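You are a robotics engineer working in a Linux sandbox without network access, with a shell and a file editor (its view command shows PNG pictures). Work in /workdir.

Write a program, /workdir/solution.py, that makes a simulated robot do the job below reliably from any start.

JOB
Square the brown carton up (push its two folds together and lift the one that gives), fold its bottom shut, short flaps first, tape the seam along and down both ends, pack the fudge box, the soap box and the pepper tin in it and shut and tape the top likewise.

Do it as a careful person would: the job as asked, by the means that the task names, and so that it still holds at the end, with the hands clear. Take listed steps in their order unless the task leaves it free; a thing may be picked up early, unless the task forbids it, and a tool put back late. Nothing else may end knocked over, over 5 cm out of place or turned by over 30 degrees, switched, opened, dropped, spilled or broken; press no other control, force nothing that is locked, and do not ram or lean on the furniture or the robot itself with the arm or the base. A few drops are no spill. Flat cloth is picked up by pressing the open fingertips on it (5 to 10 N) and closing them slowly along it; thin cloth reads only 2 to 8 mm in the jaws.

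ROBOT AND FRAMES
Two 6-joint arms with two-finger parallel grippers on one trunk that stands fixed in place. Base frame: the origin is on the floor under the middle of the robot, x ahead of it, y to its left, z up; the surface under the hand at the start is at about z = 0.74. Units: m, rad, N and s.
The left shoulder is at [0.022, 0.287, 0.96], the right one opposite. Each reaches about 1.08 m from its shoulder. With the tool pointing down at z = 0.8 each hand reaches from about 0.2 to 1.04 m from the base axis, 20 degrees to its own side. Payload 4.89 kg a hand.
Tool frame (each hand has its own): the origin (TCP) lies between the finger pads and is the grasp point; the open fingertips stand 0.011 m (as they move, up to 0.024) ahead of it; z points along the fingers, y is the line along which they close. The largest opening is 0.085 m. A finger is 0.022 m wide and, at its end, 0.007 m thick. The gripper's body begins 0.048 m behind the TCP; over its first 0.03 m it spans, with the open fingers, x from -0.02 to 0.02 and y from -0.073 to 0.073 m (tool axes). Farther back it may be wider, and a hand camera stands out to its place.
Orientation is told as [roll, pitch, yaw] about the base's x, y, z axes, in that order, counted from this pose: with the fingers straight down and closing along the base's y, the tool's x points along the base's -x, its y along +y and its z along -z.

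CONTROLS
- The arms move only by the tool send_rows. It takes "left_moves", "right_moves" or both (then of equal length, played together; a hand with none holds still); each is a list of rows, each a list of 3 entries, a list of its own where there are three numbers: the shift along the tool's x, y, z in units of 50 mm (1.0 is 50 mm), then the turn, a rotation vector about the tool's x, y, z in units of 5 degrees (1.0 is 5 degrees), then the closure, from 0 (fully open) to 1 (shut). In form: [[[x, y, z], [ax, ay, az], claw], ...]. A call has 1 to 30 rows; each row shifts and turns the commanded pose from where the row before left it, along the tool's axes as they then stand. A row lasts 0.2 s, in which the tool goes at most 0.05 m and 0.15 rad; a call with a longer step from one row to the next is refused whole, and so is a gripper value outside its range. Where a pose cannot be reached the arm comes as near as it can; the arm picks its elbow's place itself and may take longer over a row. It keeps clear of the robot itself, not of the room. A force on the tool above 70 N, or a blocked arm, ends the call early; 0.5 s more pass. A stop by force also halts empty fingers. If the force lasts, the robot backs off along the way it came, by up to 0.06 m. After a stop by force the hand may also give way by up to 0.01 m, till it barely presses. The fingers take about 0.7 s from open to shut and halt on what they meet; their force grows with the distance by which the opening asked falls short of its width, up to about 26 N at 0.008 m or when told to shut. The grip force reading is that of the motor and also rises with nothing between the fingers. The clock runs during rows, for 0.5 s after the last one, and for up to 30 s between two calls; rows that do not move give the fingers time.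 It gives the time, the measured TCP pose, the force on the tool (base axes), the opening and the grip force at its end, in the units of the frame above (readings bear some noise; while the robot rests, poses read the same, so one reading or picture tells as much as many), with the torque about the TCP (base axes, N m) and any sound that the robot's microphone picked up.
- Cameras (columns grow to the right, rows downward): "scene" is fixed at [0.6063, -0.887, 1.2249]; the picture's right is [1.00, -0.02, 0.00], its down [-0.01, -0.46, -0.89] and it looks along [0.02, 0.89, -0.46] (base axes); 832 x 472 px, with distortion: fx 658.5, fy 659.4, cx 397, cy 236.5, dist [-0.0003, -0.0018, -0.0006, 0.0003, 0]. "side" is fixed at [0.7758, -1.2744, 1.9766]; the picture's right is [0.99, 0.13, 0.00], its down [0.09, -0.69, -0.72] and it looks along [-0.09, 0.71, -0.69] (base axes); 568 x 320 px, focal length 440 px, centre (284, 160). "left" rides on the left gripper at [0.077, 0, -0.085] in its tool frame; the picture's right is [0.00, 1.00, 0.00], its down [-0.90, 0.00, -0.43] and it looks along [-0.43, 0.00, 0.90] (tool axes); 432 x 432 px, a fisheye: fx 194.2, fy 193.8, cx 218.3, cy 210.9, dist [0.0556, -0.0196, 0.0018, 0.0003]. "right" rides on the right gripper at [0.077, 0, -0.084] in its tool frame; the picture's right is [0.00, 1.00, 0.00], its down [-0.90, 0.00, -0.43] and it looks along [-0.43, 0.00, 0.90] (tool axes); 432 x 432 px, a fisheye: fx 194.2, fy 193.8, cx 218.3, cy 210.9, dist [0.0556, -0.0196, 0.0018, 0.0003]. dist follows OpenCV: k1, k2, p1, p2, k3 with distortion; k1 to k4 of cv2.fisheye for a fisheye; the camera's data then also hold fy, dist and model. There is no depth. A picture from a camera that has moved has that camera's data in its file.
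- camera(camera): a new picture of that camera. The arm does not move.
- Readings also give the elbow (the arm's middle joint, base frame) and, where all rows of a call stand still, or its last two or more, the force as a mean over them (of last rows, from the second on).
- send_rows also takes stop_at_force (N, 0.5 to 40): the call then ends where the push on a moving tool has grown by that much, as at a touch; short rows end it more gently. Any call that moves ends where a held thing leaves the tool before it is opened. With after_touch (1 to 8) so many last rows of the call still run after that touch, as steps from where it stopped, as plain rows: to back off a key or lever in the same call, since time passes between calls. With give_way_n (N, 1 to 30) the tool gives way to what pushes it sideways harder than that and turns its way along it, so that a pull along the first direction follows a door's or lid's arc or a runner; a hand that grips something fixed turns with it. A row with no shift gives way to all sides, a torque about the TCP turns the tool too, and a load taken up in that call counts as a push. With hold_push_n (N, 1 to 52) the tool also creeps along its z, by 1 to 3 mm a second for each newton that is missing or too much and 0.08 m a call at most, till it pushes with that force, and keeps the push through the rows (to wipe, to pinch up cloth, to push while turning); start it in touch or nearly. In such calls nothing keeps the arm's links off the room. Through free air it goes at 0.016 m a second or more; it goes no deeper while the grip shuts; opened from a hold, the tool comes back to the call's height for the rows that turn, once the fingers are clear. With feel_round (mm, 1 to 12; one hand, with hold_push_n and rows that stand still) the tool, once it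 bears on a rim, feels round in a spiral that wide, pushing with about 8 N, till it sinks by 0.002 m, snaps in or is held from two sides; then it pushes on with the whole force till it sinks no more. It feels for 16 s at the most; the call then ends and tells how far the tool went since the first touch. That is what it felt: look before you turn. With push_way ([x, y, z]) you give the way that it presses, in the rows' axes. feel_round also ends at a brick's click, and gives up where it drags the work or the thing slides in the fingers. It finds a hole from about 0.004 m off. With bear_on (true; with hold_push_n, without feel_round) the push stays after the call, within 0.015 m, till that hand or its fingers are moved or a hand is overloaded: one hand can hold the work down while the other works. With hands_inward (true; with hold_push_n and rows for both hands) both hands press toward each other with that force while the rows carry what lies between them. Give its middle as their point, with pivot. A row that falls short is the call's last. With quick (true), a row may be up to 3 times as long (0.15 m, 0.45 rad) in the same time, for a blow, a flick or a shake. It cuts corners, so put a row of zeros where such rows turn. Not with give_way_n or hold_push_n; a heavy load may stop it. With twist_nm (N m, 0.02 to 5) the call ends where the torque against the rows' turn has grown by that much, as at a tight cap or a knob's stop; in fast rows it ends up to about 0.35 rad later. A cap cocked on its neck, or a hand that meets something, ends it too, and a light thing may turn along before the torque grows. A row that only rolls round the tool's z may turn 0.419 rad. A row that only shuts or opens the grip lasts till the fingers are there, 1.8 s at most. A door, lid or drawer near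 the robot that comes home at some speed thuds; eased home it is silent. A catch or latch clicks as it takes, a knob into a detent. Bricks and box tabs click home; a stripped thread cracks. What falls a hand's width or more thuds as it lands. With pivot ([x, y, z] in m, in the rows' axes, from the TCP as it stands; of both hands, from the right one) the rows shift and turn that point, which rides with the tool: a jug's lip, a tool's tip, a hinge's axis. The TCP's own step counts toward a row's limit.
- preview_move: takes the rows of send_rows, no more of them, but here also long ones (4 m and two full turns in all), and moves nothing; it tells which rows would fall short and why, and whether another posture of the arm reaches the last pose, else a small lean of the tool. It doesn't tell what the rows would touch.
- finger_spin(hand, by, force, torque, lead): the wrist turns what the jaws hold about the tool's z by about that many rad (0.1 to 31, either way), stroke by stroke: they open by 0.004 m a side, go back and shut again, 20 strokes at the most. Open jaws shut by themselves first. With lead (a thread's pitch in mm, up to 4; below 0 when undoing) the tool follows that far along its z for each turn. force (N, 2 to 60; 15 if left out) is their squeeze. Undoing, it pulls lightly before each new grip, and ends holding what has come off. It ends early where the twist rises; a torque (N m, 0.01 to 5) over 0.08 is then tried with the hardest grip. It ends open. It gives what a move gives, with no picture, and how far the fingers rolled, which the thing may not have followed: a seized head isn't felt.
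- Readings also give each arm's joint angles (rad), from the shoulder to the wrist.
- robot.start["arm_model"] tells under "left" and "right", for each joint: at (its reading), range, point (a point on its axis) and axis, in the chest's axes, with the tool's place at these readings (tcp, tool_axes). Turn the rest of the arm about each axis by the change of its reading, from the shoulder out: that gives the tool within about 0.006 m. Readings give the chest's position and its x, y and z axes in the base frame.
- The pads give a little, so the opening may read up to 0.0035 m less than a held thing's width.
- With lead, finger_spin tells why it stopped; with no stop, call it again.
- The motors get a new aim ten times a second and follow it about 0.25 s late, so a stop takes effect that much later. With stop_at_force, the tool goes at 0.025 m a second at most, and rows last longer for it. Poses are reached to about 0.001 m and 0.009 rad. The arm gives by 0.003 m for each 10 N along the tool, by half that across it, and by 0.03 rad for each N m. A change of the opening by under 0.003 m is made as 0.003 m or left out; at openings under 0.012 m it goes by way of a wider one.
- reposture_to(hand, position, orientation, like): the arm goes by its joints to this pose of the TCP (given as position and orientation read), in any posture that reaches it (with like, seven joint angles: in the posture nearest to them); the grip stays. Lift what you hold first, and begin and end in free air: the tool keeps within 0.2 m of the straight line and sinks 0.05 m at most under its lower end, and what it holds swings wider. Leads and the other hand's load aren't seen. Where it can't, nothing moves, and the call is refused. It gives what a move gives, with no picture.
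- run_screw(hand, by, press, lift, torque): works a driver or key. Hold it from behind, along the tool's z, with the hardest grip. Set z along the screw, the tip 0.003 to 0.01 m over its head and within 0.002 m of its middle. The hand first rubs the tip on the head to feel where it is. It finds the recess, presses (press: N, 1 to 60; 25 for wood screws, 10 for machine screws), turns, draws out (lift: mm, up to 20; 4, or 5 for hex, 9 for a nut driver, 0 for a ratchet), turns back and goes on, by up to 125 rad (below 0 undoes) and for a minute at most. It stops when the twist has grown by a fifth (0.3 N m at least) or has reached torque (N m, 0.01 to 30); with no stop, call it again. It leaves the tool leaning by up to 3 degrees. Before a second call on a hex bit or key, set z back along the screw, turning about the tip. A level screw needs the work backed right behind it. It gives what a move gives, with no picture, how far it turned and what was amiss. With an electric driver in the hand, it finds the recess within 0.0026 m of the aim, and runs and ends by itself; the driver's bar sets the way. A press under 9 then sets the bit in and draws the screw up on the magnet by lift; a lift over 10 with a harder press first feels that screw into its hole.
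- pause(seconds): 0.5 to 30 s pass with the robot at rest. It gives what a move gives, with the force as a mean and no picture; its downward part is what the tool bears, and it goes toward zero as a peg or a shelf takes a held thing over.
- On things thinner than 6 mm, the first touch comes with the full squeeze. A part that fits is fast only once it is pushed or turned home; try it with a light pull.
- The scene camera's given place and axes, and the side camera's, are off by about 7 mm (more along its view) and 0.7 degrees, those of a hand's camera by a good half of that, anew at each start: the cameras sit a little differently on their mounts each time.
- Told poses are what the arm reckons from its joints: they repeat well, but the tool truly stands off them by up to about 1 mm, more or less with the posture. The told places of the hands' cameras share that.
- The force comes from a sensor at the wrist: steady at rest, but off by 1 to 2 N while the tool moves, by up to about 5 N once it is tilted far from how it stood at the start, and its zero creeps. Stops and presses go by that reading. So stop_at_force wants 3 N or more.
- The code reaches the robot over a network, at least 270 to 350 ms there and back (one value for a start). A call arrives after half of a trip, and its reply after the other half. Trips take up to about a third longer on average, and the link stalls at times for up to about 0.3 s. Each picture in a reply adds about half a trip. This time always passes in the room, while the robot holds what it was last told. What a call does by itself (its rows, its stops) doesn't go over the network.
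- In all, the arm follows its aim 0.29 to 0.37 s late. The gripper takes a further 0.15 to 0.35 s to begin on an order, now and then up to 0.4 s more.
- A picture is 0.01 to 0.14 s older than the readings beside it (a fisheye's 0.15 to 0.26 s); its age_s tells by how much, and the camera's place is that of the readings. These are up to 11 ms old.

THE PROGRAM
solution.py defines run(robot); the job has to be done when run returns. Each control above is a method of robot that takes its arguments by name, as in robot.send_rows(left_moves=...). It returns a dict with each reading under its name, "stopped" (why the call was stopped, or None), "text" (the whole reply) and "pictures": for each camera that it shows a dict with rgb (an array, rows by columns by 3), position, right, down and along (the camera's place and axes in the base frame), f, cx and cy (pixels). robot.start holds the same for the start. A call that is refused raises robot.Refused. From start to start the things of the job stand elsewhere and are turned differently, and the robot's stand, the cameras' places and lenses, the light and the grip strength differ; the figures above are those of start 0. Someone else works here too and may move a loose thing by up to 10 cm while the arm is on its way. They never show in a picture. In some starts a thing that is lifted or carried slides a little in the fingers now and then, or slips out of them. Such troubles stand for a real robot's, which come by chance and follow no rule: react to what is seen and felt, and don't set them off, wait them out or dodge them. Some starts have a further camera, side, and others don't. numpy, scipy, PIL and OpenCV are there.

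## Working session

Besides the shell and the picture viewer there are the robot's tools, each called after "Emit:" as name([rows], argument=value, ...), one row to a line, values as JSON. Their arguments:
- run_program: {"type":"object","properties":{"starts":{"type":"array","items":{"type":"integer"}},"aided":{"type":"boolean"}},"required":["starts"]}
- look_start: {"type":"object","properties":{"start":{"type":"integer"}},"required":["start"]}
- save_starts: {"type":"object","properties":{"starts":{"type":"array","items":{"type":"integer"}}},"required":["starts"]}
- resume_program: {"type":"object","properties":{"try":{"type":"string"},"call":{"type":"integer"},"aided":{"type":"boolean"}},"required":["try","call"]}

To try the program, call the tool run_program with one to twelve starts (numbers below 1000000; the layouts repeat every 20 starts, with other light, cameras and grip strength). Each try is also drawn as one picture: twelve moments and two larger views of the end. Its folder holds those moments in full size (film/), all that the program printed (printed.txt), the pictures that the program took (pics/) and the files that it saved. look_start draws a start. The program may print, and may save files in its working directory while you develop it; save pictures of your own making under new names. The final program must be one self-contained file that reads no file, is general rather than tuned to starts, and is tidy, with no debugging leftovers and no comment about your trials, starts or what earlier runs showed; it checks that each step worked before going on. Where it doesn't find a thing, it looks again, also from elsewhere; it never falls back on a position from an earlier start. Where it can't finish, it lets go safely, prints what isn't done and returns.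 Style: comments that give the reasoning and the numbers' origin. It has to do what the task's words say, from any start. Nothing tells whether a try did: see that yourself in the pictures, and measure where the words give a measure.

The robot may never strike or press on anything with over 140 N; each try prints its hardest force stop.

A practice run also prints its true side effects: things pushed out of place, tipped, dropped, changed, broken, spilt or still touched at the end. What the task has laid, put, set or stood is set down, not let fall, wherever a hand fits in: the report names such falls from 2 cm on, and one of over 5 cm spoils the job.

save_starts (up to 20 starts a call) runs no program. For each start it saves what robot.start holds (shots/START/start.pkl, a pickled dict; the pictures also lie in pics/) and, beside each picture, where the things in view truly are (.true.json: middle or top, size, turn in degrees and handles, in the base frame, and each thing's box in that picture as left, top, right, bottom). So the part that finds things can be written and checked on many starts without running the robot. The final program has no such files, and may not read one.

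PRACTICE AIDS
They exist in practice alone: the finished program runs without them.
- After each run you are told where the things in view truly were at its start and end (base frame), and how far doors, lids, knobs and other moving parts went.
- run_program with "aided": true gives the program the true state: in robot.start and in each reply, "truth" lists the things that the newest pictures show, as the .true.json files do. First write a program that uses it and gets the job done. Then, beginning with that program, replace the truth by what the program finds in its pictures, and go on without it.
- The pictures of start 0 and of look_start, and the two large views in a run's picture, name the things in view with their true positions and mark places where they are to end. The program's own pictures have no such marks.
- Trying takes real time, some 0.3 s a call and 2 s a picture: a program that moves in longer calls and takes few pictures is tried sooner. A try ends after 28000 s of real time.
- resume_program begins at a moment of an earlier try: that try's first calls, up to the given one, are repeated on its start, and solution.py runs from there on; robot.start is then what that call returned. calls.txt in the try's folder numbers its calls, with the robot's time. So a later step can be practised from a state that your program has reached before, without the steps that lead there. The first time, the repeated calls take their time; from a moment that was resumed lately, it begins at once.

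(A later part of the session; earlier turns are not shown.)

View /workdir/v/a.png

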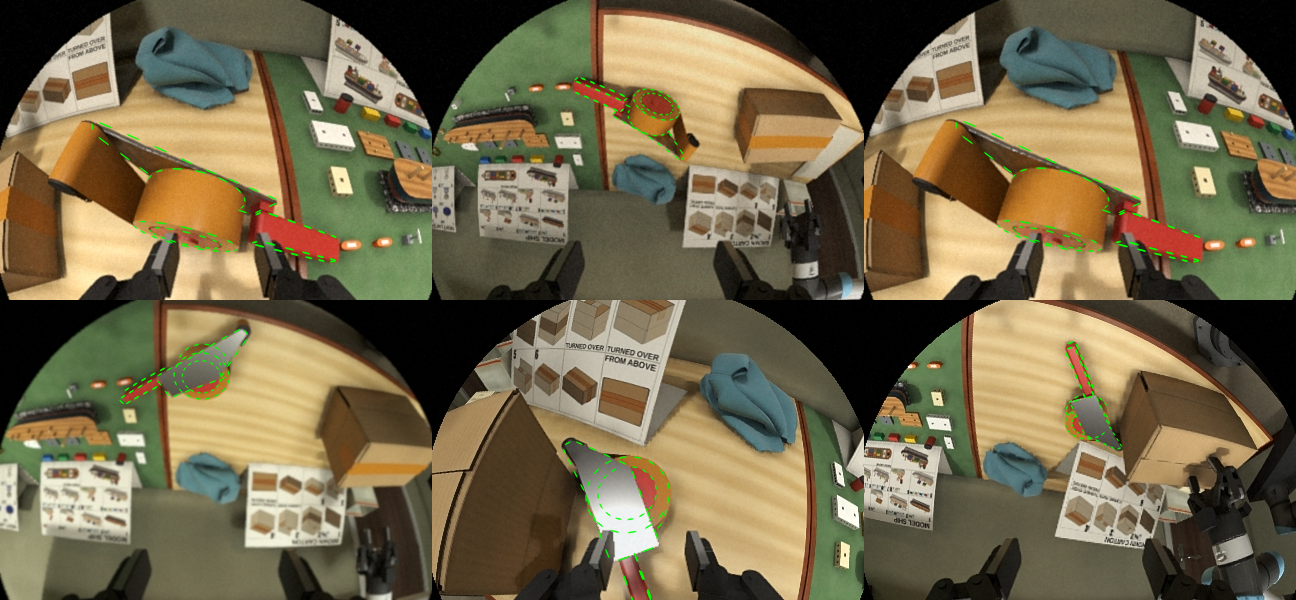

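```bash
cd /workdir && wc -l src/*.py && cat src/a_geometry.py src/b_motion.py
```

```text
   106 src/a_geometry.py
   207 src/b_motion.py
   278 src/c_vision.py
   245 src/d_things.py
   457 src/e_poses.py
   689 src/f_job.py
   103 src/z_debug.py
  2085 total
import collections
import contextlib
import copy
import itertools

import cv2
import numpy as np
from scipy.optimize import least_squares
from scipy.spatial.transform import Rotation

# ------------------------------------------------------------------ geometry
# Metres, radians and newtons, except where a name or comment says degrees.
# A place on the table is (x, y, yaw). A tool pose is (position, rotation matrix).

EX, EY, Z = np.eye(3)
HANDS = ('left', 'right')
SIDE = {'left': -1, 'right': 1}     # the end of the carton's x axis at which a hand works
TABLE = 0.74
rad, deg = np.radians, np.degrees


class Trouble(Exception):
    """A step has not worked."""


class Lost(Trouble):
    """Something has left a hand."""


def require(condition, complaint):
    if not condition:
        raise Trouble(complaint)


def norm(v):
    return np.linalg.norm(v, axis=-1)


def unit(v):
    v = np.asarray(v, float)
    return v / norm(v)[..., None]


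def wrap(angle, period=2 * np.pi):
    return (angle + period / 2) % period - period / 2


def turn(vector):
    return Rotation.from_rotvec(vector).as_matrix()


def rotvec(matrix):
    return Rotation.from_matrix(matrix).as_rotvec()


def tool(z, x):
    """The rotation whose z axis is z and whose x axis is as near to x as can be."""
    z = unit(z)
    x = unit(x - z * (z @ x))
    return np.c_[x, np.cross(z, x), z]


def lean(towards, degrees):
    """The upward direction, leant towards a level direction."""
    return np.cos(rad(degrees)) * Z + np.sin(rad(degrees)) * towards


def axes(place):
    c, s = np.cos(place[2]), np.sin(place[2])
    return np.array([c, s, 0.0]), np.array([-s, c, 0.0])


def spot(place, x=0.0, y=0.0, height=0.0):
    """The point at (x, y) in a place's own axes and at a height over the table."""
    ax, ay = axes(place)
    return np.array([place[0], place[1], TABLE + height]) + x * ax + y * ay


def moved(place, x=0.0, y=0.0, yaw=0.0):
    return np.r_[spot(place, x, y)[:2], place[2] + yaw]


def to_base(places, points):
    """Points in a place's axes (z from the table up), in the base frame; broadcasts."""
    places = np.asarray(places)
    c, s = np.cos(places[..., 2]), np.sin(places[..., 2])
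    x, y, z = np.moveaxis(points, -1, 0)
    x, y = places[..., 0] + c * x - s * y, places[..., 1] + s * x + c * y
    return np.stack(np.broadcast_arrays(x, y, z + TABLE), -1)


def to_own(place, points):
    return (points - spot(place)) @ np.array([*axes(place), Z]).T


def within(place, half, spots):
    return np.all(np.abs(to_own(place, spots)[:, :2]) < half, 1)


def grid(*ranges):
    return np.array(list(itertools.product(*ranges)), float)


def span(reach, step):
    n = int(round(reach / step))
    return np.arange(-n, n + 1) * step


# ---------------------------------------------------------------- kinematics
# The lengths and joint ranges are those of robot.start['arm_model'], in closed form.

UPPER_ARM, FOREARM, WRIST_ASIDE, WRIST_AHEAD, HAND = 0.425, 0.392, 0.134, 0.1, 0.2421
SHOULDER = {'left': np.array([0.06, 0.42, 0.96]), 'right': np.array([0.06, -0.42, 0.96])}
JOINT_MIN = np.array([-2.967, -1.658, 0.035, -1.152, -2.967, -3.054])
JOINT_MAX = np.array([2.967, 1.955, 2.862, 4.765, 2.967, 3.054])
CAMERA = np.array([0.077, 0, -0.085])       # in the tool frame


def links(hand, q):
    """The tool's pose, the four joints from the elbow out, and the axes of the arm's plane."""
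    s = SIDE[hand]
    out, aside = axes((0, 0, s * q[0]))
    aside = s * aside

    def tilted(angle):
        return np.sin(angle) * out + np.cos(angle) * Z

    elbow = SHOULDER[hand] + UPPER_ARM * tilted(q[1])
    wrist1 = elbow + FOREARM * tilted(q[1] + q[2])
    pitch = q[1] + q[2] - q[3]
    ahead = tilted(pitch + np.pi / 2)
    wrist2 = wrist1 + WRIST_ASIDE * aside
    wrist3 = wrist2 + WRIST_AHEAD * ahead
    z = np.sin(q[4]) * tilted(pitch + np.pi) + np.cos(q[4]) * aside
    x = -ahead * np.cos(q[5]) - s * np.cross(z, ahead) * np.sin(q[5])
    return (wrist3 + HAND * z, np.c_[x, np.cross(z, x), z]), (elbow, wrist1, wrist2, wrist3), aside


def joints(hand, pose, slack=0.0):
    """The joint angles for a pose in the arm's usual posture, or None if it is out of reach."""
    s, (x, _, z) = SIDE[hand], pose[1].T
    v = pose[0] - HAND * z - SHOULDER[hand]
    if norm(v[:2]) < WRIST_ASIDE + 0.05:
        return None
    heading = np.arctan2(v[1], v[0]) - s * np.arcsin(WRIST_ASIDE / norm(v[:2]))
    out, aside = axes((0, 0, heading))
    pitch = np.arctan2(-z @ out, -z[2])
    ahead = np.cos(pitch) * out - np.sin(pitch) * Z
    v = v - WRIST_AHEAD * ahead
    cosine = ((v @ out) ** 2 + v[2] ** 2 - UPPER_ARM ** 2 - FOREARM ** 2) / (2 * UPPER_ARM * FOREARM)
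    if abs(cosine) > 1 + slack:
        return None
    q2 = np.arccos(np.clip(cosine, -1, 1))
    q1 = np.arctan2(v @ out, v[2]) - np.arctan2(FOREARM * np.sin(q2), UPPER_ARM + FOREARM * cosine)
    q = np.array([s * heading, q1, q2, q1 + q2 - pitch, np.arccos(s * z @ aside),
                  np.arctan2(-s * np.cross(z, ahead) @ x, -ahead @ x)])
    return q if np.all((q > JOINT_MIN - slack) & (q < JOINT_MAX + slack)) else None


def unbroken(hand, poses):
    """Whether the arm can go through some poses without unwinding its last joint on the way."""
    angles = [joints(hand, pose) for pose in poses]
    return all(q is not None for q in angles) and np.abs(np.diff(angles, axis=0)).max() < np.pi


def balls(hand, q):
    """The arm, the gripper's body and its camera as rows of x, y, z and radius."""
    (p, r), (elbow, wrist1, wrist2, wrist3), aside = links(hand, q)
    rods = [(SHOULDER[hand] + 0.138 * aside, elbow + 0.138 * aside, 0.06, 6), (elbow + 0.07 * aside, elbow, 0.06, 2),
            (elbow, wrist1, 0.045, 9), (wrist1 - 0.02 * aside, wrist2, 0.047, 4), (wrist2, wrist3, 0.047, 3),
            (wrist3 - 0.02 * r[:, 2], p - 0.11 * r[:, 2], 0.045, 5), (p + r @ CAMERA, p + r @ CAMERA, 0.025, 1),
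            (p + r @ [0, -0.045, -0.06], p + r @ [0, 0.045, -0.06], 0.025, 3)]
    return np.vstack([np.c_[np.linspace(a, b, n), np.full(n, radius)] for a, b, radius, n in rods])


def fingers(pose):
    """The fingers (shut, unless the pose tells their closure) and the block opposite the camera, as balls."""
    half = 0.0425 * (1 - (pose[2] if len(pose) > 2 else 1))
    parts = np.array([[0, s * (half + out), z, radius] for s in (-1, 1) for out, z, radius
                      in ((0.002, 0.009, 0.011), (0.008, -0.015, 0.011), (0.012, -0.035, 0.018))]
                     + [[-0.038, 0, -0.1, 0.018]])
    return np.c_[pose[0] + parts[:, :3] @ pose[1].T, parts[:, 3]]


def gap(a, b):
    return (norm(a[:, None, :3] - b[None, :, :3]) - a[:, None, 3] - b[None, :, 3]).min()


def gap_to_blocks(body, place, blocks):
    """From some balls to blocks, given by two corners in a place's axes."""
    p = to_own(place, body[:, :3])[:, None]
    low, high = np.array(blocks, float).transpose(1, 0, 2)
    return (norm(np.maximum(np.maximum(low - p, p - high), 0)) - body[:, 3:]).min()


def between(a, b, share):
    return a[0] + (b[0] - a[0]) * share, a[1] @ turn(rotvec(a[1].T @ b[1]) * share)


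def shifted(pose, by):
    return (pose[0] + by,) + tuple(pose[1:])


def apart(a, b, step, swing):
    """How many rows it takes from one pose to another."""
    return max(norm(b[0] - a[0]) / step, norm(rotvec(a[1].T @ b[1])) / swing)


# -------------------------------------------------------------------- motion
# A waypoint is (position, rotation) or (position, rotation, closure).

class Arms:
    def __init__(self, robot):
        self.robot, self.reply = robot, robot.start
        self.aim = {hand: self.pose(hand) for hand in HANDS}
        self.closure = {hand: 0.0 for hand in HANDS}
        self.heard = ''

    def pose(self, hand):
        angles = self.reply[hand + '_orientation']
        return (np.array(self.reply[hand + '_position'], float),
                Rotation.from_euler('xyz', angles).as_matrix() @ np.diag([-1.0, 1, -1]))

    def force(self, hand):
        return np.array(self.reply[hand + '_ft_force'], float)

    def opening(self, hand):
        return self.reply[hand + '_opening']

    def rest(self, seconds=0.5):
        self.reply = self.robot.pause(seconds=seconds)

    def send(self, paths, touch):
        call = {'stop_at_force': touch} if touch else {}
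        for hand, path in paths.items():
            rows = call[hand + '_moves'] = []
            for point in path:
                p, r = self.aim[hand]
                self.aim[hand] = tuple(point[:2])
                self.closure[hand] = float(point[2]) if len(point) > 2 else self.closure[hand]
                rows.append([(r.T @ (point[0] - p) / 0.05).tolist(), (deg(rotvec(r.T @ point[1])) / 5).tolist(),
                             self.closure[hand]])
        try:
            self.reply = self.robot.send_rows(**call)
        except self.robot.Refused as refusal:
            raise Trouble(f'a move is refused ({refusal})')
        self.heard += ' '.join(line for line in self.reply['text'].split('\n') if 'heard' in line)
        return self.reply['stopped'] or 'out of reach' * ('out of reach' in self.reply['text'])

    def play(self, paths, touch=None):
        """Sends waypoints, one row each. With touch (N), tells whether something was touched."""
        count, done, halts = max(map(len, paths.values())), 0, 0
        while done < count:
            part, before = {hand: path[done:done + 30] for hand, path in paths.items()}, dict(self.aim)
            try:
                stopped = self.send(part, touch)
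            except Trouble:
                self.aim = before
                raise
            if not stopped:
                done += 30
                continue
            # A stop makes the measured pose the commanded one, in both arms.
            self.aim.update({hand: self.pose(hand) for hand in (HANDS if self.reply['stopped'] else paths)})
            if 'left the tool' not in stopped:
                require(touch and self.reply['stopped'] and 'limit' not in stopped, f'a move ended early ({stopped})')
                return True
            halts += 1
            if halts > 6 or any(f'{hand} hand' in stopped and self.closure[hand] == 1 for hand in HANDS):
                raise Lost('what the hand held has left it')
            # Open fingers have merely left some card. Both arms take up their aims, and so their push, again.
            done += int(np.argmin(sum(np.array([apart(self.aim[hand], point, 0.05, 0.15) for point in path])
                                      for hand, path in part.items())))
            paths = {hand: paths.get(hand, [before[hand]] * count) for hand in HANDS}
        return False

    def go(self, step=0.04, swing=0.13, touch=None, **routes):
        """Straight lines through waypoints, both hands in time with each other."""
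        routes = {hand: route if isinstance(route, list) else [route] for hand, route in routes.items()}
        here, paths = dict(self.aim), {hand: [] for hand in routes}
        for k in range(max(map(len, routes.values()))):
            there = {hand: route[min(k, len(route) - 1)] for hand, route in routes.items()}
            n = int(max(apart(here[hand], there[hand], step, swing) for hand in routes)) + 1
            for hand in routes:
                paths[hand] += [between(here[hand], there[hand], (i + 1) / n) + tuple(there[hand][2:])
                                for i in range(n)]
            here = there
        return self.play(paths, touch)

    def shift(self, hand, by, **options):
        return self.go(**{hand: shifted(self.aim[hand], by)}, **options)

    def grip(self, hand, closure):
        self.play({hand: [self.aim[hand] + (closure,)]})

    def travel(self, step=0.04, swing=0.13, **goals):
        """Goes joint by joint, so that the last joint turns the way round that its range allows."""
        ends = {hand: (joints(hand, self.aim[hand], 0.1), joints(hand, goal)) for hand, goal in goals.items()}
        require(all(q is not None for pair in ends.values() for q in pair), 'a place is out of reach')
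        n, over = 2, 2.0
        while over > 1:
            paths = {hand: [links(hand, q)[0] + tuple(goals[hand][2:]) for q in np.linspace(*pair, n + 1)]
                     for hand, pair in ends.items()}
            over = max(apart(a, b, step, swing) for path in paths.values() for a, b in zip(path, path[1:]))
            n = max(n + 1, int(n * over))
        for path in paths.values():
            floor = min(path[0][0][2], path[-1][0][2])      # turning joints would let the hand dip
            path[:] = [shifted(pose, max(0, floor - pose[0][2]) * Z) for pose in path]
        poses = [{**self.aim, **dict(zip(paths, step))} for step in zip(*paths.values())]
        angles = ([(hand, joints(hand, pose[hand])) for hand in HANDS] for pose in poses)
        gaps = [gap(*(balls(*arm) for arm in arms)) for arms in angles if all(q is not None for _, q in arms)]
        require(min(gaps, default=1) >= min([0.015] + gaps[:1]), 'the arms would meet')
        self.play({hand: path[1:] for hand, path in paths.items()})
```

```bash
cd /workdir && cat src/c_vision.py src/d_things.py
```

```text
# -------------------------------------------------------------------- vision
# Things are found by laying a wire model over the hand cameras' pictures: first a
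# search over all places that the thing may have, then a fit to the edges.

PADS = np.array([Z, EX, EY])    # from the tool's axes to ones in which the finger pads lie level


class View:
    """A hand camera's picture, made ready for measuring."""

    def __init__(self, picture, mount=np.zeros(6), wood=None):
        self.picture, self.wood = picture, wood
        self.remount(mount)
        rgb = np.asarray(picture['rgb'], np.float32)
        # Logarithms make a contrast the same in light and shade and under any colour cast.
        self.sharp, self.soft = (np.log(cv2.GaussianBlur(rgb, (0, 0), s) + 8) for s in (0.7, 1.5))
        grey = self.sharp.mean(-1)
        self.detail = cv2.GaussianBlur(np.abs(grey - cv2.GaussianBlur(grey, (0, 0), 2)), (0, 0), 2)
        rows, columns = np.indices(rgb.shape[:2])
        # The black gripper fills the picture from the fingertips down; the lens ends at 1.1 rad.
        bright = np.exp(self.sharp.max(-1))
        black = (bright < 0.3 * np.percentile(bright, 95)) & (np.ptp(self.soft, axis=-1) < 0.8) & (rows > picture['cy'] - 10)
        black = cv2.morphologyEx(black.astype(np.uint8), cv2.MORPH_OPEN, np.ones((7, 7)))
        clear = cv2.dilate(black, np.ones((9, 9))) == 0
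        clear &= np.hypot(columns - picture['cx'], rows - picture['cy']) < 1.12 * picture['f']
        self.clear = cv2.erode(clear.astype(np.float32), np.ones((5, 5)), borderValue=0)

    def remount(self, mount):
        """Corrects the told camera by a shift and a turn in its own axes."""
        told = np.array([self.picture[k] for k in ('right', 'down', 'along')], float)
        self.eye = self.picture['position'] + mount[:3] @ told
        self.axes = turn(mount[3:]).T @ told

    def in_hand(self, pose):
        """The same picture in the pads' axes, where a slip in the fingers is a place like any other."""
        view = copy.copy(self)
        view.eye = PADS @ pose[1].T @ (self.eye - pose[0]) + TABLE * Z
        view.axes = self.axes @ pose[1] @ PADS.T
        return view

    def pixels(self, points):
        p = self.picture
        x, y, z = np.moveaxis((points - self.eye) @ self.axes.T, -1, 0)
        r = np.hypot(x, y) + 1e-9
        angle = np.arctan2(r, z)
        scale = angle * np.polyval([*p['dist'][3::-1], 1], np.minimum(angle * angle, 2)) / r
        return np.stack([p['cx'] + p['f'] * scale * x, p['cy'] + p['fy'] * scale * y], -1)

    def tints(self, points):
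        """Red and blue against green at some points, and whether each point is in sight."""
        pixels = self.pixels(points)
        colour = sample(self.soft, pixels)
        return colour[..., [0, 2]] - colour[..., [1]], sample(self.clear, pixels) > 0.5


def sample(image, pixels):
    flat = np.asarray(pixels, np.float32).reshape(1, -1, 2)
    # cv2.remap takes under 32768 points in a row.
    parts = [cv2.remap(image, flat[:, i:i + 32000], None, cv2.INTER_LINEAR)[0]
             for i in range(0, flat.shape[1], 32000)]
    return np.concatenate(parts).reshape(pixels.shape[:-1] + image.shape[2:])


def ring(corners):
    return list(zip(corners, np.roll(corners, -1, 0)))


def rectangle(length, width, height, x=0.0, y=0.0):
    return np.array([[x + a * length / 2, y + b * width / 2, height]
                     for a, b in ((-1, -1), (1, -1), (1, 1), (-1, 1))])


def circle(radius, height, x=0.0, y=0.0):
    a = np.arange(16) * np.pi / 8
    return np.c_[x + radius * np.cos(a), y + radius * np.sin(a), np.full(16, height)]


class Shape:
    """Edges and lines cut into short pieces, and the faces that may hide them."""

    def __init__(self, edges, lines=(), faces=(), piece=0.025, faint=0.1):
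        self.faint = faint
        middles, halves, kinds = [], [], []
        for is_line, group in enumerate((edges, lines)):
            for a, b in group:
                a, b = np.array(a, float), np.array(b, float)
                n = max(1, round(norm(b - a) / piece))
                middles += [a + (b - a) * (k + 0.5) / n for k in range(n)]
                halves += [(b - a) / (2 * n)] * n
                kinds += [is_line] * n
        self.middles, self.halves, self.is_line = np.array(middles), np.array(halves), np.array(kinds, bool)
        self.faces = [np.array(f, float) for f in faces]

    def in_hand(self, grip):
        """The shape in the pads' axes; grip is the tool's pose in the shape's own."""
        shape, frame = copy.copy(self), grip[1] @ PADS.T
        shape.middles, shape.halves = (self.middles - grip[0]) @ frame, self.halves @ frame
        shape.faces = [(face - grip[0]) @ frame for face in self.faces]
        return shape

    def seen_from(self, eye):
        """Which pieces an eye (in the shape's axes) sees; a face does not hide its own rim."""
        rays = self.middles - eye
        seen = norm(np.cross(unit(rays), unit(self.halves))) > 0.25
        for a, b, _, d in self.faces:
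            normal = np.cross(b - a, d - a)
            t = ((a - eye) @ normal) / (rays @ normal + 1e-12)
            hit = eye + t[:, None] * rays - a
            within = [np.abs(hit @ e / (e @ e) - 0.5) < 0.5 for e in (b - a, d - a)]
            seen &= ~(within[0] & within[1] & (t > 0) & ((1 - t) * norm(rays) > 0.006))
        return seen

    def lay(self, view, places, seen):
        """Middle, half length and normal of the pieces in a picture, for one or many places."""
        places = np.asarray(places)[..., None, :]
        a, b = (view.pixels(to_base(places, (self.middles + s * self.halves)[seen])) for s in (-0.7, 0.7))
        along = (b - a) / 2
        return (a + b) / 2, along, along[..., ::-1] * [1, -1] / (norm(along)[..., None] + 1e-6)


def strength(left, middle, right, is_line, faint):
    """From 0 to 1: how well three colours across a piece make an edge, or a dark or light line."""
    step = norm(left - right) / np.sqrt(3)
    a, b = (left - middle).mean(-1), (right - middle).mean(-1)
    contrast = np.where(is_line, 2 * np.minimum(abs(a), abs(b)) * (a * b > 0), step) ** 2
    return contrast / (contrast + faint ** 2)


def rough_scores(shape, views, places):
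    """How well the shape lies on edges at each place, with about 3 pixels of play."""
    total, count = np.zeros(len(places)), np.zeros(len(places))
    for view in views:
        seen = shape.seen_from(to_own(np.mean(places, 0), view.eye))
        for i in range(0, len(places), 4000):
            middle, along, normal = shape.lay(view, places[i:i + 4000], seen)
            colours = [sum(sample(view.soft, middle + s * along + k * normal) for s in (-1, 1)) / 2
                       for k in (-3, 0, 3)]
            clear = sample(view.clear, middle)
            total[i:i + 4000] += (clear * strength(*colours, shape.is_line[seen], shape.faint)).sum(1)
            count[i:i + 4000] += clear.sum(1)
    # Twenty pieces of a poor score are added, so that a place half out of sight cannot win.
    return (total + 20 * 0.2) / (count + 20)


def edge_marks(shape, view, place, play):
    """For each piece in sight: the best edge within play pixels across it, and its strength."""
    seen = shape.seen_from(to_own(place, view.eye))
    seen[seen] = sample(view.clear, shape.lay(view, place, seen)[0]) > 0.5 if seen.any() else []
    if not seen.any():
        return seen, np.zeros((0, 2)), np.zeros((0, 2)), np.zeros(0)
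    middle, along, normal = shape.lay(view, place, seen)
    offsets = span(play + 2, 0.25)
    points = middle[:, None] + offsets[:, None] * normal[:, None]
    colour = np.mean([sample(view.sharp, points + s * along[:, None]) for s in (-1, -0.5, 0, 0.5, 1)], 0)
    # The colours are compared 2 pixels to either side of a line, 1.25 of an edge.
    line = shape.is_line[seen][:, None, None]
    before, after = np.where(line, colour[:, :-16], colour[:, 3:-13]), np.where(line, colour[:, 16:], colour[:, 13:-3])
    score = strength(before, colour[:, 8:-8], after, line[..., 0], shape.faint)
    # Of the peaks, a fair one close by is preferred to a stronger one farther off.
    offsets, score = offsets[9:-9], score[:, 1:-1] * (score[:, 1:-1] >= np.maximum(score[:, :-2], score[:, 2:]))
    best = np.argmax(score * np.exp(-0.5 * (offsets / play) ** 2), 1)
    return seen, middle + offsets[best][:, None] * normal, normal, score[np.arange(len(best)), best]


def fit(shape, views, place):
    """Pulls the shape onto the nearest edges. Gives the place, its score and the pieces in sight."""
    place = np.array(place, float)
    for play in (5, 3, 2):
        marks = [(view, *edge_marks(shape, view, place, play)) for view in views]

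        def misses(p):
            off = [((shape.lay(view, p, seen)[0] - mark) * normal).sum(1) for view, seen, mark, normal, _ in marks]
            return np.concatenate(off)

        weight, start = np.concatenate([m[4] for m in marks]), place
        # The weak pull towards the start holds what the edges leave free, as a tin's yaw.
        place = least_squares(lambda p: np.r_[misses(p) * weight, (p - start) * [30, 30, 5]], place,
                              loss='cauchy', f_scale=play / 4, x_scale=[0.001, 0.001, 0.01], max_nfev=8).x
    hits = weight * np.exp(-0.5 * misses(place) ** 2)
    return place, (hits.sum() + 5 * 0.2) / (len(hits) + 5), len(hits)


def search(shape, views, places, bonus=0.0, tries=6):
    """The best fit, started from the few best places that lie apart."""
    scores = rough_scores(shape, views, places) + bonus
    extra = np.broadcast_to(bonus, scores.shape)
    found = []
    for _ in range(min(tries, len(places))):
        i = np.argmax(scores)
        place, score, count = fit(shape, views, places[i])
        found.append((score + extra[i], place, score, count))
        scores[(norm(places[:, :2] - places[i, :2]) < 0.015) & (np.abs(places[:, 2] - places[i, 2]) < 0.1)] = -9
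    return max(found, key=lambda f: f[0])[1:]


# Colours are judged against the table's wood, which takes out the camera's cast.
COLOURS = {'brown': lambda r, b: (np.abs(r) < 0.15) & (np.abs(b) < 0.12),
           'red': lambda r, b: (r > 0.25) & (b > -0.1),
           'orange': lambda r, b: (r > 0.08) & (b < -0.2),
           'blue': lambda r, b: b - r > 0.58,
           'cream': lambda r, b: (r < 0.02) & (np.abs(b - r - 0.38) < 0.3),
           'pale': lambda r, b: (b > 0.1) & (r < 0) & (b - r < 0.7)}


def share(colour, views, places, points):
    """The share of a thing's points that have a colour, for each place that it may have."""
    points = to_base(np.asarray(places)[..., None, :], points)
    hits = count = 0
    for view in views:
        tint, clear = view.tints(points)
        hits = hits + (COLOURS[colour](*np.moveaxis(tint - view.wood, -1, 0)) & clear)
        count = count + clear
    return np.where(count > 0, hits / np.maximum(count, 1), 0.2).mean(-1)       # 0.2 where none sees it


def printed(views, places, points):
    """From 0 to 1: whether there is print all over some points. A blank board has a detail of 0.01."""
    points = to_base(np.asarray(places)[..., None, :], points)
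    detail = np.mean([sample(view.detail, view.pixels(points)) for view in views], 0)
    return np.clip(np.percentile(detail, 30, axis=-1) / 0.025, 0, 1)


def around(place, reach, swing, step=0.007, turn_step=0.05):
    return place + grid(span(reach, step), span(reach, step), span(swing, turn_step))


def calibrate(views):
    """How one hand's camera truly sits, from its pictures at different turns of the wrist.

    The pictures are drawn as maps of one level plane. A corner has to lie at the same
    place in all of them, but for the parallax of its own height.
    """
    level, cell, cells = TABLE + 0.02, 0.0015, 560
    origin = np.r_[views[-1].eye[:2] - cells * cell / 2, level]

    def points(uv):
        return origin + np.concatenate([uv * cell, 0 * uv[..., :1]], -1)

    maps = []
    for view in views:
        pixels = view.pixels(points(np.indices((cells, cells)).T))
        grey = sample(view.sharp, pixels).mean(-1)
        grey = np.clip(128 + 150 * (grey - cv2.GaussianBlur(grey, (0, 0), 8)), 0, 255).astype(np.uint8)
        maps.append((grey, cv2.erode((sample(view.clear, pixels) > 0.9).astype(np.uint8), np.ones((19, 19)))))
    pairs = []
    for (i, (a, clear_a)), (j, (b, clear_b)) in itertools.combinations(enumerate(maps), 2):
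        here = cv2.goodFeaturesToTrack(a, 250, 0.02, 9, mask=clear_a & clear_b, blockSize=7)
        if here is None:
            continue
        there = cv2.calcOpticalFlowPyrLK(a, b, here, None, winSize=(17, 17), maxLevel=3)[0]
        back, found, unlike = cv2.calcOpticalFlowPyrLK(b, a, there, None, winSize=(17, 17), maxLevel=3)
        good = ((norm(back - here) < 0.4) & (found > 0) & (unlike < 12))[:, 0]
        rays = [(points(uv[good, 0]) - views[k].eye) @ views[k].axes.T for k, uv in ((i, here), (j, there))]
        pairs.append((views[i], views[j], *rays))

    def misses(mount):
        for view in views:
            view.remount(mount)
        out = []
        for a, b, rays_a, rays_b in pairs:
            ra, rb = (r / -r[:, 2:] for r in (rays_a @ a.axes, rays_b @ b.axes))
            miss = (a.eye + ra * (a.eye[2] - level) - b.eye - rb * (b.eye[2] - level))[:, :2]
            miss *= (a.picture['position'][2] - level) / (a.eye[2] - level)     # or lower would seem better
            # A corner may lie 0.03 m off the plane; tracking is good to about 0.7 mm.
            parallax = 0.03 * (ra - rb)[:, :2]
            way = unit(parallax + 1e-9)
            out += [(miss * way).sum(1) / np.hypot(0.0007, norm(parallax)),
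                    (miss[:, 0] * way[:, 1] - miss[:, 1] * way[:, 0]) / 0.0007]
        return np.concatenate(out)

    spread = np.array([0.004] * 3 + [0.008] * 3)       # of the mounts, as told
    mount = np.zeros(6)
    for scale in (10, 5, 2, 1, 1):
        trust = 1 / np.hypot(1, misses(mount) / scale)
        mount = least_squares(lambda m: np.r_[trust * misses(m), 2 * m / spread], mount, x_scale=spread).x
    return mount, int((np.abs(misses(mount)) < 1.5).sum()), len(misses(mount))


# ---------------------------------------------------------------- the things
# Sizes are measured in the pictures and by touch. A thing's x axis is its long one.

# The least score at which a thing counts as found. Right fits score 0.45 to 0.7.
SURE, SURE_FLAT = 0.4, 0.35

# The table's place is its near left corner: x along the near edge, y towards the wall.
TABLE_RIM = Shape([([0, 0, 0], [0.92, 0, 0]), ([0, 0, 0], [0, 0.42, 0]),
                   ([0.925, 0, 0], [0.925, 0.3, 0])], piece=0.04)

# The flat carton's place is its middle. Its upper layer rises from the left fold to the slots,
# 0.17 m along. Brown card on a wooden top makes faint edges.
def along_flat(y):
    corners = [(-0.2045, y, 0.0075), (-0.035, y, 0.0135), (0.2045, y, 0.0135)]
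    return list(zip(corners, corners[1:]))


FLAT = Shape(along_flat(0.135) + along_flat(-0.135)
             + [([x, -0.135, z], [x, 0.135, z]) for x, z in ((-0.2045, 0.0075), (0.2045, 0.0135))],
             [([-0.035, s * 0.055, 0.013], [-0.035, s * 0.134, 0.013]) for s in (-1, 1)] * 2
             + along_flat(0.049) + along_flat(-0.049), faint=0.05)

# The tape gun, hub up: x from the handle to the nose, z from its side plate to its red hub.
GUN_MID = 0.029     # half its width
HANDLE, HUB, ROLLER = np.array([[-0.0865, -0.0165, 0], [0.038, 0.01, 0], [0.1415, -0.0495, 0]])
GUN = Shape(ring(rectangle(0.125, 0.019, 0.044, *HANDLE[:2])) * 2 + ring(circle(0.037, 0.054, *HUB[:2]))
            + ring(circle(0.053, 0.053, *HUB[:2])) + ring(circle(0.012, 0.054, *ROLLER[:2])[::2]))
GUN_PLATE = np.array([(x, y, -GUN_MID) for x, y in ((-0.039, -0.033), (0.05, -0.039), (0.142, -0.058), (0.145, -0.04),
                                                    (0.068, 0.025), (-0.039, 0.024))])
GUN_HULL = np.vstack([points for z in (-GUN_MID, GUN_MID) for points in (
    circle(0.053, z, *HUB[:2]), circle(0.014, z, *ROLLER[:2]), rectangle(0.125, 0.019, z / 2, *HANDLE[:2]))])
# How it may lie after a fall: rolled about its handle, and with its nose raised, by so many degrees.
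HUB_UP, HUB_DOWN, ON_RIM, ON_BACK = LIES = (0, 0), (180, 0), (-90, 21.6), (90, 7.4)


def lying(lie, points):
    """Points of the gun, given from the middle of its width, in the axes of its place."""
    def turned(points):
        return (points - HANDLE) @ (turn(-rad(lie[1]) * EY) @ turn(rad(lie[0]) * EX)).T + HANDLE

    return turned(np.array(points, float)) - turned(GUN_HULL)[:, 2].min() * Z


def prism(lower, upper):
    return [[a, b, d, c] for (a, b), (c, d) in zip(ring(lower), ring(upper))]


def gun_shape(lie):
    if lie == HUB_UP:
        return GUN
    handle = [rectangle(0.125, 0.019, z, *HANDLE[:2]) for z in (-0.015, 0.015)]
    rims, hubs = ([circle(radius, z, *HUB[:2]) for z in (-0.024, 0.024)] for radius in (0.053, 0.037))
    edges = [edge for outline in handle * 2 + rims + hubs + [GUN_PLATE] for edge in ring(outline)]
    faces = (handle + prism(*handle) + prism(rims[0][::2], rims[1][::2]) + [rim[k::4] for rim in rims for k in (0, 2)]
             + [rectangle(0.11, 0.06, -GUN_MID, 0.016, -0.006)])
    return Shape(lying(lie, edges), faces=lying(lie, faces))


BOARD = 0.009       # the thickness of the board that the goods stand on
# For each of the goods: its colour, its size, and the size of the frame that is printed on its lid.
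GOODS = {'pepper tin': ('red', (0.055, 0.055, 0.039), (0.045, 0.045)),
         'soap box': ('blue', (0.085, 0.054, 0.034), (0.077, 0.044)),
         'fudge box': ('cream', (0.12, 0.055, 0.036), (0.108, 0.0457))}


def find_table(views):
    places = grid(np.arange(0.05, 0.5, 0.012), np.arange(-0.2, 0.5, 0.012), rad(np.arange(-105, 11, 2)))
    # The top is brighter than its dark rim and the floor beside it.
    near, left = np.arange(0.03, 0.9, 0.1), np.arange(0.03, 0.4, 0.06)
    sides = [np.vstack([grid(near, [d], [0]), grid([d], left, [0]), grid([0.925 - d], left[:3], [0])])
             for d in (0.015, -0.025)]
    brighter = 0
    for view in views:
        inner, outer = (view.pixels(to_base(places[:, None], points)) for points in sides)
        step = sample(view.soft, inner)[..., 0] - sample(view.soft, outer)[..., 0]
        brighter += ((step > 0.2) * sample(view.clear, inner)).mean(1) / len(views)
    likely = np.argsort(-brighter)[:3000]
    return search(TABLE_RIM, views, places[likely], brighter[likely], tries=10)


def wood_tint(views, table):
    tints = [view.tints(to_base(table, grid(np.arange(0.3, 0.7, 0.01), np.arange(0.02, 0.3, 0.01), [0])))
             for view in views]
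    return np.median(np.vstack([tint[clear] for tint, clear in tints]), 0)


def free_depth(views, table):
    """How far from its near edge the middle of the table is free of the leaflet behind."""
    depths = np.arange(0.22, 0.5, 0.005)
    first = []
    for x in (0.4, 0.47, 0.54, 0.61):
        pale = share('pale', views, [moved(table, x, y) for y in depths], grid(span(0.03, 0.01), [0, 0.01], [0]))
        first.append(depths[np.argmax(np.r_[pale[:-1] > 0.6, True])])
    return min(first)


def find_flat(views, places):
    brown = share('brown', views, places, grid(span(0.18, 0.09), span(0.11, 0.11), [0.008]))
    likely = brown > brown.max() - 0.15
    return search(FLAT, views, places[likely], 0.3 * brown[likely])


def find_gun(views, spots, lies=(HUB_UP,)):
    """spots are places where the middle of its red handle may be. Gives its place, score and lie."""
    found = []
    for lie in lies:
        handle = lying(lie, HANDLE + np.outer(span(0.052, 0.013), EX))
        near = spots[np.argsort(-share('red', views, spots, circle(0.006, handle[4, 2])[::4]))[:500]]
        yaws = np.outer(span(np.pi, 0.06), Z)
        places = (to_base(yaws, -HANDLE) * [1, 1, 0] + yaws + near[:, None] * [1, 1, 0]).reshape(-1, 3)
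        # What shows of the roll from above: its hub and face, the part beside the plate, or its rim.
        face = circle(0.045, 0.024 * np.cos(rad(lie[0])), *HUB[:2])
        roll = lying(lie, face[2:7] if lie == HUB_DOWN else face)
        roll = roll[roll[:, 2] > 0.045]
        red = np.vstack([handle] + [lying(lie, circle(0.025, 0.025, *HUB[:2])[::2])] * (lie == HUB_UP))

        def bonus(places):
            return 0.5 * share('red', views, places, red) + 0.2 * share('orange', views, places, roll)

        places = places[np.argsort(-bonus(places))[:800]]
        place, score, _ = search(gun_shape(lie), views, places, bonus(places))
        found.append((score + bonus(place), place, score, lie))
    return max(found, key=lambda f: f[0])[1:]


def goods_shape(name, foot, close):
    """The printed frame is only told from the lid's rim at under 0.28 m."""
    _, (length, width, height), frame = GOODS[name]
    if name == 'pepper tin':
        rim, line = (ring(circle(size / 2, foot + height)) for size in (width, frame[0]))
        return Shape(rim, line * close)
    top, bottom = rectangle(length, width, foot + height), rectangle(length, width, foot)
    return Shape(ring(top) * 2 + ring(bottom) + list(zip(top, bottom)), ring(rectangle(*frame, foot + height)) * 2 * close,
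                 [top] + prism(top, bottom), piece=0.02)


def find_goods(name, views, spots):
    """spots are (x, y, height of its foot) where its middle may be. Gives its place, score and foot."""
    colour, (length, _, height), _ = GOODS[name]
    top = np.vstack([circle(radius, height)[::2] for radius in (0.01, 0.021)])
    strip = grid(span(length / 4, length / 12), span(0.008, 0.008), [height])
    yaws = [0] if name == 'pepper tin' else np.arange(0, np.pi, 0.09)
    found = []
    for foot in np.unique(spots[:, 2]):
        here = spots[spots[:, 2] == foot] * [1, 1, 0]
        # Glare whitens a top in some views, so the colour only narrows the search.
        like = share(colour, views, here, top + foot * Z)
        if like.max() > 0.25:
            likely = like >= 0.6 * like.max()
            places = (here[likely, None] + np.outer(yaws, Z)).reshape(-1, 3)
            # In shade the fudge has the board's colour, and only its print tells it from the gap beside it.
            bonus = 0.3 * np.repeat(like[likely], len(yaws)) + 0.5 * printed(views, places, strip + foot * Z)
            likely = np.argsort(-bonus)[:6000]
            shape = goods_shape(name, foot, bool(views[0].eye[2] - TABLE - foot < 0.28))
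            place, score, _ = search(shape, views, places[likely], bonus[likely])
            bonus = 0.3 * share(colour, views, place, top + foot * Z) + 0.5 * printed(views, place, strip + foot * Z)
            found.append((score + bonus, place, score, foot))
    return max(found, key=lambda f: f[0])[1:] if found else (spots[0] * [1, 1, 0], 0, 0)


BOARD_HALF = np.array([0.08, 0.165])


def find_board(views, near):
    places = around(near, 0.06, 0.5, 0.008, 0.06)
    pale = share('pale', views, places, grid([-0.07, 0.07], span(0.15, 0.05), [BOARD]))
    return search(Shape(ring(rectangle(*2 * BOARD_HALF, BOARD))), views, places, 0.5 * pale, tries=3)


# The squared carton's place is the middle of its walls. Half sizes, over the 3.5 mm card:
HALF_LENGTH, HALF_WIDTH, HALF_HEIGHT = 0.1235, 0.0885, 0.0525
FLAP = 0.0855
# For each pair of flaps: how far its hinges are from the middle, sideways and upwards.
SHORT_HINGE, LONG_HINGE = (0.1218, 0.0465), (0.0868, 0.0505)
# The flaps' angles in degrees (short ones, long ones) at one end of the carton.
OPEN, SHORTS_IN, AJAR, SHUT = (0, 0), (90, 0), (90, 52), (90, 90)


class State(collections.namedtuple('State', 'upper lower lying')):
    """The flaps at the carton's two ends. When it lies, its upper end faces -y."""

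    @property
    def level(self):
        """The height of its middle."""
        return HALF_WIDTH if self.lying else {OPEN: LONG_HINGE[1] + FLAP, SHUT: HALF_HEIGHT + 0.001}[self.lower]

    @property
    def top(self):
        return self.level + (HALF_WIDTH if self.lying else LONG_HINGE[1] + FLAP * np.cos(rad(self.upper[1])))

    def turned(self):
        """After a quarter turn that brings its near side to the top."""
        return State(self.upper, self.lower, False) if self.lying else State(self.lower, self.upper, True)


def carton_shape(state, skew=0.0):
    """With skew (degrees), the short walls of a lying carton lean to -x."""
    faces, edges = [], []
    for out, along, half, across, (aside, height), which in ((EX, EY, HALF_LENGTH, HALF_WIDTH, SHORT_HINGE, 0),
                                                             (EY, EX, HALF_WIDTH, HALF_LENGTH, LONG_HINGE, 1)):
        for s in (-1, 1):
            wall = [s * half * out + a * across * along + b * height * Z
                    for a, b in ((-1, -1), (1, -1), (1, 1), (-1, 1))]
            faces.append(wall)
            edges += [wall[1:3], wall[::3]] * which
            for up, end in ((1, state.upper), (-1, state.lower)):
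                reach = FLAP * lean(-s * out, end[which]) * [1, 1, up]
                a, b = (s * aside * out + t * (across - 0.004) * along + up * height * Z for t in (-1, 1))
                faces.append([a, b, b + reach, a + reach])
                edges += [(a + reach, b + reach)] * (end != SHUT) + [(a, b)] * (end[which] > 0)
                edges += [(a, a + reach), (b, b + reach)] * which * (end != SHUT)
    frame = np.array([EX, lean(-EX, skew), -EY] if state.lying else [EX, EY, Z])
    middle = state.level * np.cos(rad(skew)) * Z
    return Shape(np.array(edges) @ frame + middle, faces=np.array(faces) @ frame + middle, piece=0.03)


def find_carton(state, views, near, reach):
    return search(carton_shape(state), views, around(near, reach, min(0.6, 3 * reach), 0.008, 0.06))


def find_skew(views, near):
    """The place of the carton just squared up, its skew in degrees and the score."""
    def at(skew):
        shape = carton_shape(State(OPEN, OPEN, True), skew)
        place, score, _ = search(shape, views, around(near, 0.04, 0.12, 0.008, 0.06), tries=2)
        return place, skew, score

    return max(map(at, [*range(-40, -10, 5), *range(-10, 9, 2)]), key=lambda found: found[2])


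def taped_shares(views, place, level):
    """How much of the seam, and of 45 mm down each end, stands out from the card to both sides."""
    seam = grid(span(0.112, 0.008), [0], [level + HALF_HEIGHT])
    legs = [grid([s * HALF_LENGTH], [0], level + HALF_HEIGHT - np.arange(0.01, 0.046, 0.005)) for s in (-1, 1)]
    for points, normal in zip([seam] + legs, (Z, -EX, EX)):
        facing = [unit(to_own(place, view.eye) - points.mean(0)) @ normal for view in views]
        if max(facing) < 0.2:
            continue        # no camera gets round that end; the roller has felt its way along it
        view = views[np.argmax(facing)]
        colour = sample(view.soft, view.pixels(to_base(place, points[:, None] + np.outer([-0.045, 0.045, -0.006, 0.006], EY))))
        # In the light the tape has less blue than the card, and in shade more red.
        marks = np.array([colour[..., 0] - colour[..., 2], colour[..., 0]])
        yield ((marks[..., 2:].min(-1) - marks[..., :2].mean(-1)).max(0) > 0.12).mean()
```

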